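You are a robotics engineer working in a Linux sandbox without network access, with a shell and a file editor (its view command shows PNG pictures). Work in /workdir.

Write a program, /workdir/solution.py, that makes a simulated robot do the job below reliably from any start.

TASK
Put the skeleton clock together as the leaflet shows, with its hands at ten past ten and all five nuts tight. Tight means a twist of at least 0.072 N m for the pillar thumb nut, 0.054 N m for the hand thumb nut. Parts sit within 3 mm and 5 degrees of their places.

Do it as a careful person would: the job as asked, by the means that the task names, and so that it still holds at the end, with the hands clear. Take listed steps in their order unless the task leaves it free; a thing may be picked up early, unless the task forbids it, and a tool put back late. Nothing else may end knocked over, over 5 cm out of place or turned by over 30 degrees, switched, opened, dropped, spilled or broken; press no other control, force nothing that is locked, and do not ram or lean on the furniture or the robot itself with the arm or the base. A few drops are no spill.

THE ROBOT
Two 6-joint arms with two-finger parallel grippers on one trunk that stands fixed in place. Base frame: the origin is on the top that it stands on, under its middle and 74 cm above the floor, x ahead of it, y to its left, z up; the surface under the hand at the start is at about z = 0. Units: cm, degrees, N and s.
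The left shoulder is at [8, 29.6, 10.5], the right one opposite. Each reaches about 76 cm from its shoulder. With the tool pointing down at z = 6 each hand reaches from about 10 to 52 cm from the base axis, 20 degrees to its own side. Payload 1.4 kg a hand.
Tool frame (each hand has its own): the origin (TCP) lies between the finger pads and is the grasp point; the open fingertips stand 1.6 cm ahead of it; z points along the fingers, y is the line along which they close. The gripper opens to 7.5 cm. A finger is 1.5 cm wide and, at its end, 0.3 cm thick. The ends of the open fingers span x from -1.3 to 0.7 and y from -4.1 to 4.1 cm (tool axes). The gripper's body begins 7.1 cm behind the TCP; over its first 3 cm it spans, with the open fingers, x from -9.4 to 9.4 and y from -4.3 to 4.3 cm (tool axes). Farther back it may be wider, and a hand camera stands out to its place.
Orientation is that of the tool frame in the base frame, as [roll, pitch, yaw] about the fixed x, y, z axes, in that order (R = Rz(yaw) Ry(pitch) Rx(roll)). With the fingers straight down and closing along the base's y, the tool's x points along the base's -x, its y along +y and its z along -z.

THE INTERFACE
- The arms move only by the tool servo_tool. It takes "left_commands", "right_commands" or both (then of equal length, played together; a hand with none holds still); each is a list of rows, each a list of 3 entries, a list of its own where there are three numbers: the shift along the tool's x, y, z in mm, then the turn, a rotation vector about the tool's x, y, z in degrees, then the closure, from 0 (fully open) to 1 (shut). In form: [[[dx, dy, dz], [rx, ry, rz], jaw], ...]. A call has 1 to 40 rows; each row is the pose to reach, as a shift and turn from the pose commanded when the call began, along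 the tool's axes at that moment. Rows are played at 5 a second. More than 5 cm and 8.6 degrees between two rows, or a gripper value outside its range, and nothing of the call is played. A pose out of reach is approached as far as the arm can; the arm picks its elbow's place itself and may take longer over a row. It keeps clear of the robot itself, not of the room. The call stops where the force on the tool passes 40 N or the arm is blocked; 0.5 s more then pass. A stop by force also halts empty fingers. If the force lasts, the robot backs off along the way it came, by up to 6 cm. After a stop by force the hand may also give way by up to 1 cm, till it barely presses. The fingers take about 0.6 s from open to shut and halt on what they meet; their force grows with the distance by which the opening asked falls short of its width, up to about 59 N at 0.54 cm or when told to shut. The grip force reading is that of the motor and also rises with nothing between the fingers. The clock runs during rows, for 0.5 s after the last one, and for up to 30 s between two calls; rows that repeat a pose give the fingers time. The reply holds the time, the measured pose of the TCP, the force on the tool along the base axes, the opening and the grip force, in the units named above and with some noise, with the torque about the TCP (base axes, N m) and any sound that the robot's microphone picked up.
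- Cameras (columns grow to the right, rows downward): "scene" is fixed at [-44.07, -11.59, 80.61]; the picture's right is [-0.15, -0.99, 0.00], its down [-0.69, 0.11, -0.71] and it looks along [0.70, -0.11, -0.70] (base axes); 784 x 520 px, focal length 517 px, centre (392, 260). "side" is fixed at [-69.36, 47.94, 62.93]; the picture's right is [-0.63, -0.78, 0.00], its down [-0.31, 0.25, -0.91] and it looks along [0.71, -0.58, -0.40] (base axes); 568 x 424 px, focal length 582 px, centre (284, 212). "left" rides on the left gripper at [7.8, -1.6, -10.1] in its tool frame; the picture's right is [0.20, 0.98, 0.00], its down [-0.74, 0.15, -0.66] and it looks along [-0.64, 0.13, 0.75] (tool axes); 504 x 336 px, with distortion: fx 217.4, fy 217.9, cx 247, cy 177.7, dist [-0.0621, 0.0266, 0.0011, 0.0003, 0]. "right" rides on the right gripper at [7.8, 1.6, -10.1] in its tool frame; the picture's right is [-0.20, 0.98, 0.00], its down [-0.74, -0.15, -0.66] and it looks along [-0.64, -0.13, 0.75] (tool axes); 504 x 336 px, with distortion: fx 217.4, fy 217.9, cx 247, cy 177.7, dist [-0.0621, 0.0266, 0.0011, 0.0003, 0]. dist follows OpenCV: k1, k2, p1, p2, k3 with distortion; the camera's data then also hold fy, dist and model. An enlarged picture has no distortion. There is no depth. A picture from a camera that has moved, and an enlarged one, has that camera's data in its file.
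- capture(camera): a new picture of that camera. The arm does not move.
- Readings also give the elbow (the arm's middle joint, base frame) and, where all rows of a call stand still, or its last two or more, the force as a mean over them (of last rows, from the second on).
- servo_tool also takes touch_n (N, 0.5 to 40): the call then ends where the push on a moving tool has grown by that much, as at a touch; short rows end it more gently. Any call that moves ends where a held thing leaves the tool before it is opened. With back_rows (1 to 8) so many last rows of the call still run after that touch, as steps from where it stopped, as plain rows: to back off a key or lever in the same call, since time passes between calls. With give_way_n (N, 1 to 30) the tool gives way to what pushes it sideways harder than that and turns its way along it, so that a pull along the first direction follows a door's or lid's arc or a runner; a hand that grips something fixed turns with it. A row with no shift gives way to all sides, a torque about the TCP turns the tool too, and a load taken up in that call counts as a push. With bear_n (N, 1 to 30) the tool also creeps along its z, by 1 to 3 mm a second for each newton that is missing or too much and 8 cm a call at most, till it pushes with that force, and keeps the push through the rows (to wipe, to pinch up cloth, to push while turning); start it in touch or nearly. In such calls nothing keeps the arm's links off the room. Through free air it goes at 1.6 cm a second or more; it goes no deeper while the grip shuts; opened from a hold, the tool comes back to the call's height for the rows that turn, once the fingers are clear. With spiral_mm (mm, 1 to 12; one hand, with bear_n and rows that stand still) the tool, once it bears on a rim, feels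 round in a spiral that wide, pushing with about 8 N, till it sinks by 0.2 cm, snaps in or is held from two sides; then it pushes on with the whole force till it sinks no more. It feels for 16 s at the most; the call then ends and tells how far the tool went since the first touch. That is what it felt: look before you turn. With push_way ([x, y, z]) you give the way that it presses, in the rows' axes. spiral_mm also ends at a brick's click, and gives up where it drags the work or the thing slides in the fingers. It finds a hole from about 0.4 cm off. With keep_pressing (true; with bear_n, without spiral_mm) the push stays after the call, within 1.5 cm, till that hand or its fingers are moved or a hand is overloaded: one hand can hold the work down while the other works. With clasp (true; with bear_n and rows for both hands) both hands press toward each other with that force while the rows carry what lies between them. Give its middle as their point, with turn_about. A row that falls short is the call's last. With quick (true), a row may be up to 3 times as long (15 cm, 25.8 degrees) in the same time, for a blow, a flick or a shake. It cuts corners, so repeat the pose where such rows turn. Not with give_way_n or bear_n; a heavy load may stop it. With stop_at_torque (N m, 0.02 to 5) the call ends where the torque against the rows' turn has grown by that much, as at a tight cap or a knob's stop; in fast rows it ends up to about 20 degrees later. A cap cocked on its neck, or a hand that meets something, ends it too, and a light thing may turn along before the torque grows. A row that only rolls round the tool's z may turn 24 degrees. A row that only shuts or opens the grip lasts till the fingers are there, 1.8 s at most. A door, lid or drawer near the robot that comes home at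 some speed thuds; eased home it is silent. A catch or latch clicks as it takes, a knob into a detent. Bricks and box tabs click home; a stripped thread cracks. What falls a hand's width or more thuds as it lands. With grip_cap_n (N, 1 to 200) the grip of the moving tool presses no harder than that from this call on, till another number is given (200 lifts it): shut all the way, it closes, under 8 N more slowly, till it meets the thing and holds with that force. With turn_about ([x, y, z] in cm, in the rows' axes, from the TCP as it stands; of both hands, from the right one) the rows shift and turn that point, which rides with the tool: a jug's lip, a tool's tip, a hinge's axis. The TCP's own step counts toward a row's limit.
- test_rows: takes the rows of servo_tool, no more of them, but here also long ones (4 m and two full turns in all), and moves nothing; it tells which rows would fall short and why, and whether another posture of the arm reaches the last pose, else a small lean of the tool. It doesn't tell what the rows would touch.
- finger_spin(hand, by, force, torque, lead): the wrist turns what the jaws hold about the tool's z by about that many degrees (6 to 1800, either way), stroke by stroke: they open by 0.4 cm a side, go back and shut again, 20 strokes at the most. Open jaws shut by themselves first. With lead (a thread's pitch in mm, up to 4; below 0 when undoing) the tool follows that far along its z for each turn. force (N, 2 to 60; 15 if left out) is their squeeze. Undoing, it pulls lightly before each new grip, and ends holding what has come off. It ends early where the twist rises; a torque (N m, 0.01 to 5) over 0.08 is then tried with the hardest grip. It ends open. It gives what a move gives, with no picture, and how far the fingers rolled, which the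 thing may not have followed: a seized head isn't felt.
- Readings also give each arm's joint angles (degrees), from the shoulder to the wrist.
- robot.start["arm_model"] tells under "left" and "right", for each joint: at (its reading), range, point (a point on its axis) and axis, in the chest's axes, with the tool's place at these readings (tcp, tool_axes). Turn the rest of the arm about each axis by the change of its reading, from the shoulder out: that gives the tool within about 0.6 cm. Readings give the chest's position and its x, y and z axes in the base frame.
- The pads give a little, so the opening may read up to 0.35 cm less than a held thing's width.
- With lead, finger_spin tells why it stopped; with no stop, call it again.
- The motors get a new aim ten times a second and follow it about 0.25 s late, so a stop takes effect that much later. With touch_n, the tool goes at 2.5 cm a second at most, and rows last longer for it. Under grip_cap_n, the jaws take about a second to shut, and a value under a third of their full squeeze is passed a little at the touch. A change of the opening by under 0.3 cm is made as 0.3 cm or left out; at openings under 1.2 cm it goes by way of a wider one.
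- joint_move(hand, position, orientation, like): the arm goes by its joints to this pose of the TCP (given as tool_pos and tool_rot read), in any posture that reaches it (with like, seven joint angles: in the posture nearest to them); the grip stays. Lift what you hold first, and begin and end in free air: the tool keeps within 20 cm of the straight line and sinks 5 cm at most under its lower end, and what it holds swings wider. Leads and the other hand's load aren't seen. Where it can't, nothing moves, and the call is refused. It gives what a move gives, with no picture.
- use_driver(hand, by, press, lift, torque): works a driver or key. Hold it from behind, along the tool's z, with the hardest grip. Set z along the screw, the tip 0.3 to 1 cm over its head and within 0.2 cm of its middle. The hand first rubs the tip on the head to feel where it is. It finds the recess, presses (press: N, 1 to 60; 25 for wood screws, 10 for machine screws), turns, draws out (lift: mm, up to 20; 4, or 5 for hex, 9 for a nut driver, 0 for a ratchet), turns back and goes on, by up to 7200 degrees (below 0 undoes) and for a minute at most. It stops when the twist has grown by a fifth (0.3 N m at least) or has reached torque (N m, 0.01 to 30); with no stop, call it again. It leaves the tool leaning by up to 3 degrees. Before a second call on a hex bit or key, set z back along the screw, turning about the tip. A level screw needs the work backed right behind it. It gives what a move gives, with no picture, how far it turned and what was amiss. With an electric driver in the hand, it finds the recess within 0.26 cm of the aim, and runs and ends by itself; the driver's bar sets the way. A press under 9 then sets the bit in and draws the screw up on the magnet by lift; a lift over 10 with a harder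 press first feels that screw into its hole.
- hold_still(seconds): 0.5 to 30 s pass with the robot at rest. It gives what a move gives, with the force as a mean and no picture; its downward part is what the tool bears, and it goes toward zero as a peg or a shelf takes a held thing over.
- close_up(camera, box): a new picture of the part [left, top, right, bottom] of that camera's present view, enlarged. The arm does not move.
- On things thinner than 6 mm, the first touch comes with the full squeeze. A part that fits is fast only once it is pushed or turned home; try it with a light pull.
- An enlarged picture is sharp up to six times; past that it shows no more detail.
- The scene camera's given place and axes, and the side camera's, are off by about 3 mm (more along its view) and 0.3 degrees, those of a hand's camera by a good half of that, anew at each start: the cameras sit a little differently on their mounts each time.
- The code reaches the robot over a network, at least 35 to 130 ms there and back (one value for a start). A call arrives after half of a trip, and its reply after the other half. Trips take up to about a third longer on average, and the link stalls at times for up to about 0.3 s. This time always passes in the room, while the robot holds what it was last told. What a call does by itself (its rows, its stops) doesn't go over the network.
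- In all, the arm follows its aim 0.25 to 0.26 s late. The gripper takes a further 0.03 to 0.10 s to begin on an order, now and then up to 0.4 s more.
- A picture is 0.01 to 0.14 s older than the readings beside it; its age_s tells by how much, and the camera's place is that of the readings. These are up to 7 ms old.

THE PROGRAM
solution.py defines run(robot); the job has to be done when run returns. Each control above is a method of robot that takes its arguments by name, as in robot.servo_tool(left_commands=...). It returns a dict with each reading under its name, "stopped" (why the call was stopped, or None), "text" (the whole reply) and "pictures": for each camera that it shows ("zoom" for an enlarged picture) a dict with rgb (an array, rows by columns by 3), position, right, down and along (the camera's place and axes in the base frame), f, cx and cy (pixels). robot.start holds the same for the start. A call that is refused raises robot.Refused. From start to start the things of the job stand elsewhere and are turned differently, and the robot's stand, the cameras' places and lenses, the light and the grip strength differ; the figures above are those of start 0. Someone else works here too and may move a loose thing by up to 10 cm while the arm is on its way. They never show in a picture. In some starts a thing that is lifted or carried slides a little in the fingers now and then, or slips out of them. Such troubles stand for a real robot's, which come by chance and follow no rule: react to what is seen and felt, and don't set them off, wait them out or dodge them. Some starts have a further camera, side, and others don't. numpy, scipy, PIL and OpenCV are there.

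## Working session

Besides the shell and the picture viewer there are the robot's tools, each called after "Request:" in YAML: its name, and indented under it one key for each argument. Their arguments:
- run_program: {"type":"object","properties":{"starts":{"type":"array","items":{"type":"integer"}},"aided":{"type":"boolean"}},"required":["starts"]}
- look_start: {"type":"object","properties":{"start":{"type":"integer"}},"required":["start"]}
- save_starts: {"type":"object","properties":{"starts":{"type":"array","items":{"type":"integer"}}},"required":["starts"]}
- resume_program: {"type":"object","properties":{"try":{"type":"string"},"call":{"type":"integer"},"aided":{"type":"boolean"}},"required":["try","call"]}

Start 0 reads:
time: 0.0
left_tool_pos: [29.79, 24.1, 12.6]
left_tool_rot: [-179.5, -0.7, 179.4]
left_ft_force: [0.0, -0.8, 0.1]
left_moment: [0.0, -0.01, 0.0]
left_width: 7.5
left_finger_force: 0.1
left_joint angles: [11.6, 4.0, 0.0, 100.4, 76.2, 89.4, 10.9]
left_elbow: [9.8, 29.19, 36.78]
right_tool_pos: [18.66, -62.93, 11.83]
right_tool_rot: [-179.8, -0.5, 179.0]
right_ft_force: [0.4, 0.2, -0.7]
right_moment: [0.02, 0.02, -0.01]
right_width: 7.5
right_finger_force: 0.1
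right_joint angles: [-62.5, 22.2, 0.0, 79.6, 78.3, 90.5, -61.5]
right_elbow: [11.51, -40.6, 34.9]
chest position: [-0.01, 0.01, 10.53]
chest axes: [[1.0, 0.0, 0.0], [0.0, 1.0, 0.0], [0.0, 0.0, 1.0]]
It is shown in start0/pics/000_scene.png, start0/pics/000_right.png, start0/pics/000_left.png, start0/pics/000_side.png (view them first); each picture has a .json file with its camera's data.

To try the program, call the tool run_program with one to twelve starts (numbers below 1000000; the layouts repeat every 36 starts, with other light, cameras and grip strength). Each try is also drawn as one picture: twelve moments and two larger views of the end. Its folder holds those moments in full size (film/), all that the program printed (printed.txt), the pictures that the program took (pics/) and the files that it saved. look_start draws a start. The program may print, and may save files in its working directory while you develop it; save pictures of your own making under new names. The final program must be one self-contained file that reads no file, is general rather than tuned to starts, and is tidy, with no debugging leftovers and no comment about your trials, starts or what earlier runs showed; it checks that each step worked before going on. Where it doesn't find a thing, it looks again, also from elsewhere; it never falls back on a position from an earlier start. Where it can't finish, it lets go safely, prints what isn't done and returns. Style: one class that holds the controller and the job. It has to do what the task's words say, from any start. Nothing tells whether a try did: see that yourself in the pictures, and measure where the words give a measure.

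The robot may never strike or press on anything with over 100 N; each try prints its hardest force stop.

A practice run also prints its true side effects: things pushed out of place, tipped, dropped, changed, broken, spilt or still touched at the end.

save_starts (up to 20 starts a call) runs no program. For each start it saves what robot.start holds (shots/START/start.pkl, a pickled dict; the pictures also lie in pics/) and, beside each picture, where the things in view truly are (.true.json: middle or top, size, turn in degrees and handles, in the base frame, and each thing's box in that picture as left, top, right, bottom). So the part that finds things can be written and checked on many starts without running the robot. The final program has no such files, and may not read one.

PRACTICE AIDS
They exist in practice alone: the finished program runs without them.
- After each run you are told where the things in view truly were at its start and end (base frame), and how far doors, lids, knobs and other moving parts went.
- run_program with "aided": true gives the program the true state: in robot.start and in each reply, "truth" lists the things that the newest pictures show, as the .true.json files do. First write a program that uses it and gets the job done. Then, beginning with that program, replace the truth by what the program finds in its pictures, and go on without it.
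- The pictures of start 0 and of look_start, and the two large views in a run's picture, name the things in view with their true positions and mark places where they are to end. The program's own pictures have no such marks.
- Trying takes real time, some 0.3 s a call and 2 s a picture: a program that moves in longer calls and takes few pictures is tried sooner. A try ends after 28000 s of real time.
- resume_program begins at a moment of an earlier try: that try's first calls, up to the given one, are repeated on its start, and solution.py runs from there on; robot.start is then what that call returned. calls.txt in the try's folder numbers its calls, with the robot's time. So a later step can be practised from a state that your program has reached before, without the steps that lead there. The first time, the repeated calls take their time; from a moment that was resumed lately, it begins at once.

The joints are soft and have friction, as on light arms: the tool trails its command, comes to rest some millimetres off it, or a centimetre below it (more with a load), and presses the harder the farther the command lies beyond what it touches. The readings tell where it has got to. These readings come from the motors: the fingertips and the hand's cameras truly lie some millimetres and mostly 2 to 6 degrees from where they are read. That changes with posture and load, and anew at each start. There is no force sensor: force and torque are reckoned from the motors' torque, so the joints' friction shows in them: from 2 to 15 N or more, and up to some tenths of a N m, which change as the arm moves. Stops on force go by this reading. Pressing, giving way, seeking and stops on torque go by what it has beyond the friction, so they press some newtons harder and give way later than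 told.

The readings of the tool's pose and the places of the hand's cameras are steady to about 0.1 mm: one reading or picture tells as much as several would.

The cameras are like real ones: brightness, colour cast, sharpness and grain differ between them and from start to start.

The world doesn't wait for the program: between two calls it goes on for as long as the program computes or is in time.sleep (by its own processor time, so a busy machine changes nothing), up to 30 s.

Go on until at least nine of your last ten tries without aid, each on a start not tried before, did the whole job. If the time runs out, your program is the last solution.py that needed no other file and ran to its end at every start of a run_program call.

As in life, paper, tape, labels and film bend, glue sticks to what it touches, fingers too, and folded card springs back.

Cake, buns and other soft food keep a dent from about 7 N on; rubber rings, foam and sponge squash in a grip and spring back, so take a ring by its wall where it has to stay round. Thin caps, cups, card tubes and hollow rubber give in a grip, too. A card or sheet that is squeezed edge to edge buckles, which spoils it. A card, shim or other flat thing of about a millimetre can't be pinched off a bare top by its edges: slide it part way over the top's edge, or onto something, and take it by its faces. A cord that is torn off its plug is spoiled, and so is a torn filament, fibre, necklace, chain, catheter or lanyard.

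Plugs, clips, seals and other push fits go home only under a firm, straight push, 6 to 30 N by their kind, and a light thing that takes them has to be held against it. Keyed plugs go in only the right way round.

```bash
cd /workdir; ls -laR . | head -50; cat start0/pics/*.json; nproc; free -g; python3 -c "import numpy, scipy, cv2, PIL, sys; print(numpy.__version__, scipy.__version__, cv2.__version__, PIL.__version__, sys.version)"
```

```text
.:
total 16
drwxr-xr-x  4 agent agent 4096 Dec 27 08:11 .
drwxr-xr-x 22 root  root  4096 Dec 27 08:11 ..
drwxr-xr-x  2 agent agent 4096 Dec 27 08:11 pics
drwxr-xr-x  3 agent agent 4096 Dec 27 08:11 start0

./pics:
total 8
drwxr-xr-x 2 agent agent 4096 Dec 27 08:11 .
drwxr-xr-x 4 agent agent 4096 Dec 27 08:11 ..

./start0:
total 12
drwxr-xr-x 3 agent agent 4096 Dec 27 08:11 .
drwxr-xr-x 4 agent agent 4096 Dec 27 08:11 ..
drwxr-xr-x 2 agent agent 4096 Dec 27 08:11 pics

./start0/pics:
total 1288
drwxr-xr-x 2 agent agent   4096 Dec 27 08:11 .
drwxr-xr-x 3 agent agent   4096 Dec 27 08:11 ..
-rw-r--r-- 1 agent agent    273 Jan  1  1970 000_left.json
-rw-r--r-- 1 agent agent 186828 Jan  1  1970 000_left.png
-rw-r--r-- 1 agent agent    273 Jan  1  1970 000_right.json
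-rw-r--r-- 1 agent agent 205003 Jan  1  1970 000_right.png
-rw-r--r-- 1 agent agent    195 Jan  1  1970 000_scene.json
-rw-r--r-- 1 agent agent 534747 Jan  1  1970 000_scene.png
-rw-r--r-- 1 agent agent    194 Jan  1  1970 000_side.json
-rw-r--r-- 1 agent agent 358638 Jan  1  1970 000_side.png
{"position": [22.26, 22.71, 22.82], "right": [-0.1919, 0.9814, -0.0035], "down": [0.7483, 0.1486, 0.6465], "along": [0.6349, 0.1215, -0.763], "f": 217.4, "cx": 247.0, "cy": 177.7, "fy": 217.9, "dist": [-0.0621, 0.0266, 0.0011, 0.0003, 0], "model": "radial", "age_s": 0.035}{"position": [10.99, -61.13, 22.0], "right": [0.2194, 0.9757, -0.0041], "down": [0.7416, -0.164, 0.6505], "along": [0.6339, -0.1457, -0.7595], "f": 217.4, "cx": 247.0, "cy": 177.7, "fy": 217.9, "dist": [-0.0621, 0.0266, 0.0011, 0.0003, 0], "model": "radial", "age_s": 0.03}{"position": [-44.07, -11.59, 80.61], "right": [-0.1505, -0.9886, 0.0], "down": [-0.695, 0.1058, -0.7112], "along": [0.7031, -0.107, -0.703], "f": 517.2, "cx": 392.0, "cy": 260.0, "age_s": 0.106}{"position": [-69.36, 47.94, 62.93], "right": [-0.6308, -0.7759, 0.0], "down": [-0.3135, 0.2549, -0.9147], "along": [0.7097, -0.577, -0.4041], "f": 582.5, "cx": 284.0, "cy": 212.0, "age_s": 0.1}2
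               total        used        free      shared  buff/cache   available
Mem:               3           0           3           0           0           3
Swap:              0           0           0
2.3.5 1.16.1 4.12.0 12.3.0 3.13.15 (main, Aug  5 2026, 12:25:43) [GCC 15.3.0]
```

View /workdir/start0/pics/000_scene.png

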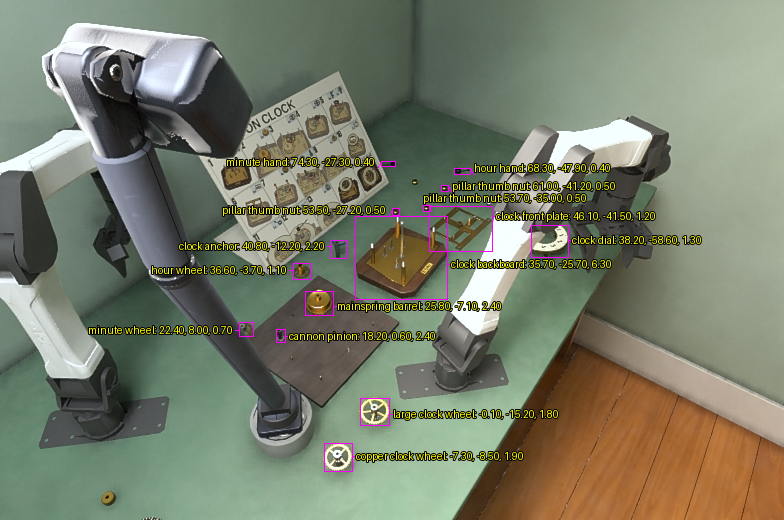

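View /workdir/start0/pics/000_left.png

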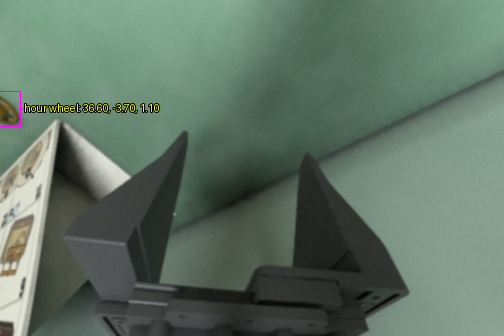

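View /workdir/start0/pics/000_right.png

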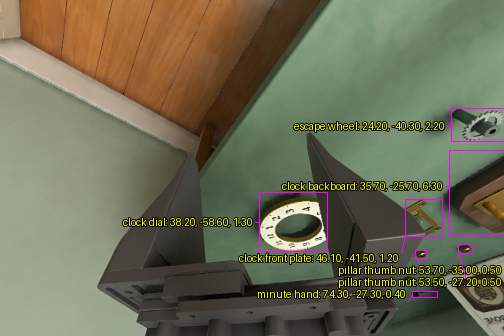

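View /workdir/start0/pics/000_side.png

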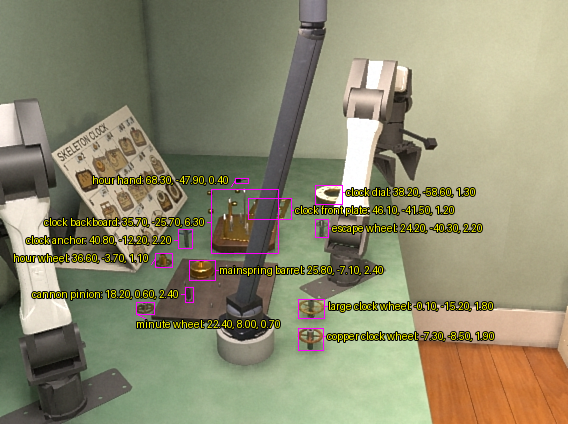

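Request:
save_starts:
  starts: [0,1,2,3,4,5,6,7,8,9,10,11,12,13,14,15,16,17,18,19]

```text
shots/0: start.pkl, pics/000_scene.true.json, pics/000_right.true.json, pics/000_left.true.json, pics/000_side.true.json
shots/1: start.pkl, pics/000_scene.true.json, pics/000_right.true.json, pics/000_left.true.json, pics/000_side.true.json
shots/2: start.pkl, pics/000_scene.true.json, pics/000_right.true.json, pics/000_left.true.json, pics/000_side.true.json
shots/3: start.pkl, pics/000_scene.true.json, pics/000_right.true.json, pics/000_left.true.json, pics/000_side.true.json
shots/4: start.pkl, pics/000_scene.true.json, pics/000_right.true.json, pics/000_left.true.json, pics/000_side.true.json
shots/5: start.pkl, pics/000_scene.true.json, pics/000_right.true.json, pics/000_left.true.json, pics/000_side.true.json
shots/6: start.pkl, pics/000_scene.true.json, pics/000_right.true.json, pics/000_left.true.json, pics/000_side.true.json
shots/7: start.pkl, pics/000_scene.true.json, pics/000_right.true.json, pics/000_left.true.json, pics/000_side.true.json
shots/8: start.pkl, pics/000_scene.true.json, pics/000_right.true.json, pics/000_left.true.json, pics/000_side.true.json
shots/9: start.pkl, pics/000_scene.true.json, pics/000_right.true.json, pics/000_left.true.json, pics/000_side.true.json
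shots/10: start.pkl, pics/000_scene.true.json, pics/000_right.true.json, pics/000_left.true.json, pics/000_side.true.json
shots/11: start.pkl, pics/000_scene.true.json, pics/000_right.true.json, pics/000_left.true.json, pics/000_side.true.json
shots/12: start.pkl, pics/000_scene.true.json, pics/000_right.true.json, pics/000_left.true.json, pics/000_side.true.json
shots/13: start.pkl, pics/000_scene.true.json, pics/000_right.true.json, pics/000_left.true.json, pics/000_side.true.json
shots/14: start.pkl, pics/000_scene.true.json, pics/000_right.true.json, pics/000_left.true.json, pics/000_side.true.json
shots/15: start.pkl, pics/000_scene.true.json, pics/000_right.true.json, pics/000_left.true.json, pics/000_side.true.json
shots/16: start.pkl, pics/000_scene.true.json, pics/000_right.true.json, pics/000_left.true.json, pics/000_side.true.json
shots/17: start.pkl, pics/000_scene.true.json, pics/000_right.true.json, pics/000_left.true.json, pics/000_side.true.json
shots/18: start.pkl, pics/000_scene.true.json, pics/000_right.true.json, pics/000_left.true.json, pics/000_side.true.json
shots/19: start.pkl, pics/000_scene.true.json, pics/000_right.true.json, pics/000_left.true.json, pics/000_side.true.json
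```

Request:
save_starts:
  starts: [20,21,22,23,24,25,26,27,28,29,30,31,32,33,34,35]

```text
shots/20: start.pkl, pics/000_scene.true.json, pics/000_right.true.json, pics/000_left.true.json, pics/000_side.true.json
shots/21: start.pkl, pics/000_scene.true.json, pics/000_right.true.json, pics/000_left.true.json, pics/000_side.true.json
shots/22: start.pkl, pics/000_scene.true.json, pics/000_right.true.json, pics/000_left.true.json, pics/000_side.true.json
shots/23: start.pkl, pics/000_scene.true.json, pics/000_right.true.json, pics/000_left.true.json, pics/000_side.true.json
shots/24: start.pkl, pics/000_scene.true.json, pics/000_right.true.json, pics/000_left.true.json, pics/000_side.true.json
shots/25: start.pkl, pics/000_scene.true.json, pics/000_right.true.json, pics/000_left.true.json, pics/000_side.true.json
shots/26: start.pkl, pics/000_scene.true.json, pics/000_right.true.json, pics/000_left.true.json, pics/000_side.true.json
shots/27: start.pkl, pics/000_scene.true.json, pics/000_right.true.json, pics/000_left.true.json, pics/000_side.true.json
shots/28: start.pkl, pics/000_scene.true.json, pics/000_right.true.json, pics/000_left.true.json, pics/000_side.true.json
shots/29: start.pkl, pics/000_scene.true.json, pics/000_right.true.json, pics/000_left.true.json, pics/000_side.true.json
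shots/30: start.pkl, pics/000_scene.true.json, pics/000_right.true.json, pics/000_left.true.json, pics/000_side.true.json
shots/31: start.pkl, pics/000_scene.true.json, pics/000_right.true.json, pics/000_left.true.json, pics/000_side.true.json
shots/32: start.pkl, pics/000_scene.true.json, pics/000_right.true.json, pics/000_left.true.json, pics/000_side.true.json
shots/33: start.pkl, pics/000_scene.true.json, pics/000_right.true.json, pics/000_left.true.json, pics/000_side.true.json
shots/34: start.pkl, pics/000_scene.true.json, pics/000_right.true.json, pics/000_left.true.json, pics/000_side.true.json
shots/35: start.pkl, pics/000_scene.true.json, pics/000_right.true.json, pics/000_left.true.json, pics/000_side.true.json
```

```bash
cd /workdir; ls shots/0 shots/0/pics; cat shots/0/pics/000_scene.true.json; echo; python3 -c "
import pickle
d=pickle.load(open('shots/0/start.pkl','rb'))
for k,v in d.items():
    if k=='pictures':
        for c,p in v.items(): print(c,{a:(b if a!='rgb' else b.shape) for a,b in p.items()})
    else: print(k,':',v)
"
```

```text
shots/0:
pics
start.pkl

shots/0/pics:
000_left.json
000_left.png
000_left.true.json
000_right.json
000_right.png
000_right.true.json
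000_scene.json
000_scene.png
000_scene.true.json
000_side.json
000_side.png
000_side.true.json
{"time_s": 0.0, "things": [{"name": "clock backboard", "centre": [35.7, -25.7, 6.3], "size": [18.0, 15.0, 12.7], "yaw": -41.0, "tilt": 0, "foot_top_z": [0.0, 12.7], "box": [355, 216, 447, 299]}, {"name": "mainspring barrel", "centre": [25.8, -7.1, 2.4], "size": [5.2, 5.2, 2.8], "yaw": -145.0, "tilt": 0, "foot_top_z": [1.0, 3.8], "box": [305, 291, 333, 315]}, {"name": "large clock wheel", "centre": [-0.1, -15.2, 1.8], "size": [4.6, 4.6, 3.5], "yaw": 16.0, "tilt": 0, "foot_top_z": [0.0, 3.5], "box": [360, 398, 389, 425]}, {"name": "copper clock wheel", "centre": [-7.3, -8.5, 1.9], "size": [4.0, 4.0, 3.8], "yaw": -47.0, "tilt": 0, "foot_top_z": [0.0, 3.8], "box": [324, 443, 352, 471]}, {"name": "escape wheel", "centre": [24.2, -40.3, 2.2], "size": [2.8, 2.8, 4.3], "yaw": -174.0, "tilt": 0, "foot_top_z": [0.0, 4.3]}, {"name": "clock anchor", "centre": [40.8, -12.2, 2.2], "size": [2.2, 3.3, 4.3], "yaw": -20.0, "tilt": 0, "foot_top_z": [0.0, 4.3], "box": [331, 240, 346, 258]}, {"name": "clock front plate", "centre": [46.1, -41.5, 1.2], "size": [13.8, 9.8, 2.4], "yaw": -49.0, "tilt": 0, "foot_top_z": [0.0, 2.4], "box": [429, 206, 492, 251]}, {"name": "cannon pinion", "centre": [18.2, 0.6, 2.4], "size": [1.3, 1.3, 2.7], "yaw": -7.0, "tilt": 0, "foot_top_z": [1.0, 3.7], "box": [276, 329, 285, 342]}, {"name": "minute wheel", "centre": [22.4, 8.0, 0.7], "size": [3.2, 3.2, 1.3], "yaw": 151.0, "tilt": 0, "foot_top_z": [0.0, 1.3], "box": [239, 322, 253, 336]}, {"name": "hour wheel", "centre": [36.6, -3.7, 1.1], "size": [3.4, 3.4, 2.2], "yaw": 110.0, "tilt": 0, "foot_top_z": [0.0, 2.2], "box": [293, 263, 310, 279]}, {"name": "clock dial", "centre": [38.2, -58.6, 1.3], "size": [11.6, 11.6, 2.5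], "yaw": -166.0, "tilt": 0, "foot_top_z": [0.0, 2.5], "box": [531, 225, 568, 257]}, {"name": "hour hand", "centre": [68.3, -47.9, 0.4], "size": [1.9, 4.8, 0.8], "yaw": -175.0, "tilt": 0, "foot_top_z": [0.0, 0.8], "box": [454, 168, 470, 174]}, {"name": "minute hand", "centre": [74.3, -27.3, 0.4], "size": [1.4, 6.1, 0.8], "yaw": -1.0, "tilt": 0, "foot_top_z": [0.0, 0.8], "box": [381, 161, 395, 166]}, {"name": "pillar thumb nut", "centre": [53.7, -35.0, 0.5], "size": [1.6, 1.6, 0.9], "yaw": 143.0, "tilt": 0, "foot_top_z": [0.0, 0.9], "box": [423, 205, 430, 211]}, {"name": "pillar thumb nut", "centre": [53.5, -27.2, 0.5], "size": [1.6, 1.6, 0.9], "yaw": 26.0, "tilt": 0, "foot_top_z": [0.0, 0.9], "box": [392, 208, 399, 215]}, {"name": "pillar thumb nut", "centre": [61.0, -41.2, 0.5], "size": [1.6, 1.6, 0.9], "yaw": 29.0, "tilt": 0, "foot_top_z": [0.0, 0.9], "box": [441, 185, 448, 191]}]}
stopped : None
text : time: 0.0
left_tool_pos: [29.79, 24.1, 12.6]
left_tool_rot: [-179.5, -0.7, 179.4]
left_ft_force: [0.0, -0.8, 0.1]
left_moment: [0.0, -0.01, 0.0]
left_width: 7.5
left_finger_force: 0.1
left_joint angles: [11.6, 4.0, 0.0, 100.4, 76.2, 89.4, 10.9]
left_elbow: [9.8, 29.19, 36.78]
right_tool_pos: [18.66, -62.93, 11.83]
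right_tool_rot: [-179.8, -0.5, 179.0]
right_ft_force: [0.4, 0.2, -0.7]
right_moment: [0.02, 0.02, -0.01]
right_width: 7.5
right_finger_force: 0.1
right_joint angles: [-62.5, 22.2, 0.0, 79.6, 78.3, 90.5, -61.5]
right_elbow: [11.51, -40.6, 34.9]
chest position: [-0.01, 0.01, 10.53]
chest axes: [[1.0, 0.0, 0.0], [0.0, 1.0, 0.0], [0.0, 0.0, 1.0]]
time : 0.0
left_tool_pos : [29.79, 24.1, 12.6]
left_tool_rot : [-179.5, -0.7, 179.4]
left_ft_force : [0.0, -0.8, 0.1]
left_moment : [0.0, -0.01, 0.0]
left_width : 7.5
left_finger_force : 0.1
left_joint angles : [11.6, 4.0, 0.0, 100.4, 76.2, 89.4, 10.9]
left_elbow : [9.8, 29.19, 36.78]
right_tool_pos : [18.66, -62.93, 11.83]
right_tool_rot : [-179.8, -0.5, 179.0]
right_ft_force : [0.4, 0.2, -0.7]
right_moment : [0.02, 0.02, -0.01]
right_width : 7.5
right_finger_force : 0.1
right_joint angles : [-62.5, 22.2, 0.0, 79.6, 78.3, 90.5, -61.5]
right_elbow : [11.51, -40.6, 34.9]
chest position : [-0.01, 0.01, 10.53]
chest axes : [[1.0, 0.0, 0.0], [0.0, 1.0, 0.0], [0.0, 0.0, 1.0]]
scene {'position': array([-44.07, -11.59,  80.61]), 'right': array([-0.1505, -0.9886,  0.    ]), 'down': array([-0.695 ,  0.1058, -0.7112]), 'along': array([ 0.7031, -0.107 , -0.703 ]), 'f': 517.2, 'cx': 392.0, 'cy': 260.0, 'age_s': 0.106, 'rgb': (520, 784, 3)}
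right {'position': array([ 10.99, -61.13,  22.  ]), 'right': array([ 0.2194,  0.9757, -0.0041]), 'down': array([ 0.7416, -0.164 ,  0.6505]), 'along': array([ 0.6339, -0.1457, -0.7595]), 'f': 217.4, 'cx': 247.0, 'cy': 177.7, 'fy': 217.9, 'dist': array([-0.0621,  0.0266,  0.0011,  0.0003,  0.    ]), 'model': 'radial', 'age_s': 0.03, 'rgb': (336, 504, 3)}
left {'position': array([22.26, 22.71, 22.82]), 'right': array([-0.1919,  0.9814, -0.0035]), 'down': array([0.7483, 0.1486, 0.6465]), 'along': array([ 0.6349,  0.1215, -0.763 ]), 'f': 217.4, 'cx': 247.0, 'cy': 177.7, 'fy': 217.9, 'dist': array([-0.0621,  0.0266,  0.0011,  0.0003,  0.    ]), 'model': 'radial', 'age_s': 0.035, 'rgb': (336, 504, 3)}
side {'position': array([-69.36,  47.94,  62.93]), 'right': array([-0.6308, -0.7759,  0.    ]), 'down': array([-0.3135,  0.2549, -0.9147]), 'along': array([ 0.7097, -0.577 , -0.4041]), 'f': 582.5, 'cx': 284.0, 'cy': 212.0, 'age_s': 0.1, 'rgb': (424, 568, 3)}
arm_model : {'left': {'at': [11.57, 4.0, 0.0, 100.37, 76.21, 89.42, 10.93], 'range': [[-148.0, 173.0], [-88.0, 118.0], [0.0, 0.0], [2.0, 175.0], [-88.0, 88.0], [2.0, 178.0], [-118.0, 118.0]], 'point': [[6.0, 30.0, -4.09], [7.96, 29.6, 0.0], [7.96, 29.6, 0.0], [9.76, 29.23, 26.34], [34.47, 24.17, 26.07], [38.27, 23.39, 18.63], [34.36, 24.16, 15.14]], 'axis': [[0.0, 0.0, -1.0], [0.2006, 0.9797, 0.0], [0.0, 0.0, 0.0], [0.2006, 0.9797, 0.0], [0.2006, 0.9797, 0.0], [0.9796, -0.2006, -0.01], [0.0118, 0.0079, 0.9999]], 'slides': [False, False, False, False, False, False, False], 'tcp': [29.8, 24.1, 2.1], 'tool_axes': [[-0.9999, 0.0112, 0.0117], [0.0111, 0.9999, -0.008], [-0.0118, -0.0079, -0.9999]]}, 'right': {'at': [-62.46, 22.19, 0.0, 79.57, 78.26, 90.52, -61.48], 'range': [[-148.0, 173.0], [-88.0, 118.0], [0.0, 0.0], [2.0, 175.0],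 [-88.0, 88.0], [2.0, 178.0], [-118.0, 118.0]], 'point': [[6.0, -30.0, -4.09], [6.93, -31.77, 0.0], [6.93, -31.77, 0.0], [11.54, -40.61, 24.45], [23.2, -62.97, 25.33], [25.02, -66.47, 17.92], [23.16, -62.98, 14.4]], 'axis': [[0.0, 0.0, 1.0], [0.8867, 0.4624, 0.0], [0.0, 0.0, 0.0], [0.8867, 0.4624, 0.0], [0.8867, 0.4624, 0.0], [-0.4624, 0.8867, 0.0004], [-0.0083, -0.0039, -1.0]], 'slides': [False, False, False, False, False, False, False], 'tcp': [18.66, -62.95, 1.33], 'tool_axes': [[-0.9998, 0.0171, 0.0082], [0.0171, 0.9998, -0.004], [-0.0083, -0.0039, -1.0]]}}
```

Request:
look_start:
  start: 1

```text
time: 0.0
left_tool_pos: [39.72, 29.39, 11.43]
left_tool_rot: [-179.3, -0.8, -179.8]
left_ft_force: [0.1, 0.6, 0.1]
left_moment: [0.0, -0.01, -0.04]
left_width: 7.51
left_finger_force: 0.1
left_joint angles: [0.6, 25.2, 0.0, 76.2, 79.3, 89.2, 0.8]
left_elbow: [19.29, 29.9, 34.41]
right_tool_pos: [39.76, -29.52, 12.21]
right_tool_rot: [179.4, -1.1, 179.7]
right_ft_force: [-0.2, 0.7, 0.3]
right_moment: [0.03, 0.01, -0.03]
right_width: 7.51
right_finger_force: 0.0
right_joint angles: [0.4, 25.8, 0.0, 73.8, 81.6, 89.4, 0.7]
right_elbow: [19.5, -29.9, 34.29]
chest position: [-0.01, 0.0, 10.51]
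chest axes: [[1.0, 0.0, 0.0], [0.0, 1.0, 0.0], [0.0, 0.0, 1.0]]
pictures: runs/003_start1/pics/000_scene.png, runs/003_start1/pics/000_right.png, runs/003_start1/pics/000_left.png, runs/003_start1/pics/000_side.png
```

```bash
cd /workdir; mkdir -p tmp; python3 -c "
from PIL import Image
import os
for g in range(4):
    W=Image.new('RGB',(784*3,520*3))
    for i in range(9):
        W.paste(Image.open(f'shots/{g*9+i}/pics/000_scene.png'),((i%3)*784,(i//3)*520))
    W.save(f'tmp/sheet{g}.png')
"; ls runs runs/*; for i in $(seq 0 35); do ls shots/$i/pics/*side.png; done 2>&1 | wc -l
```

```text
runs:
003_start1

runs/003_start1:
pics
36
```

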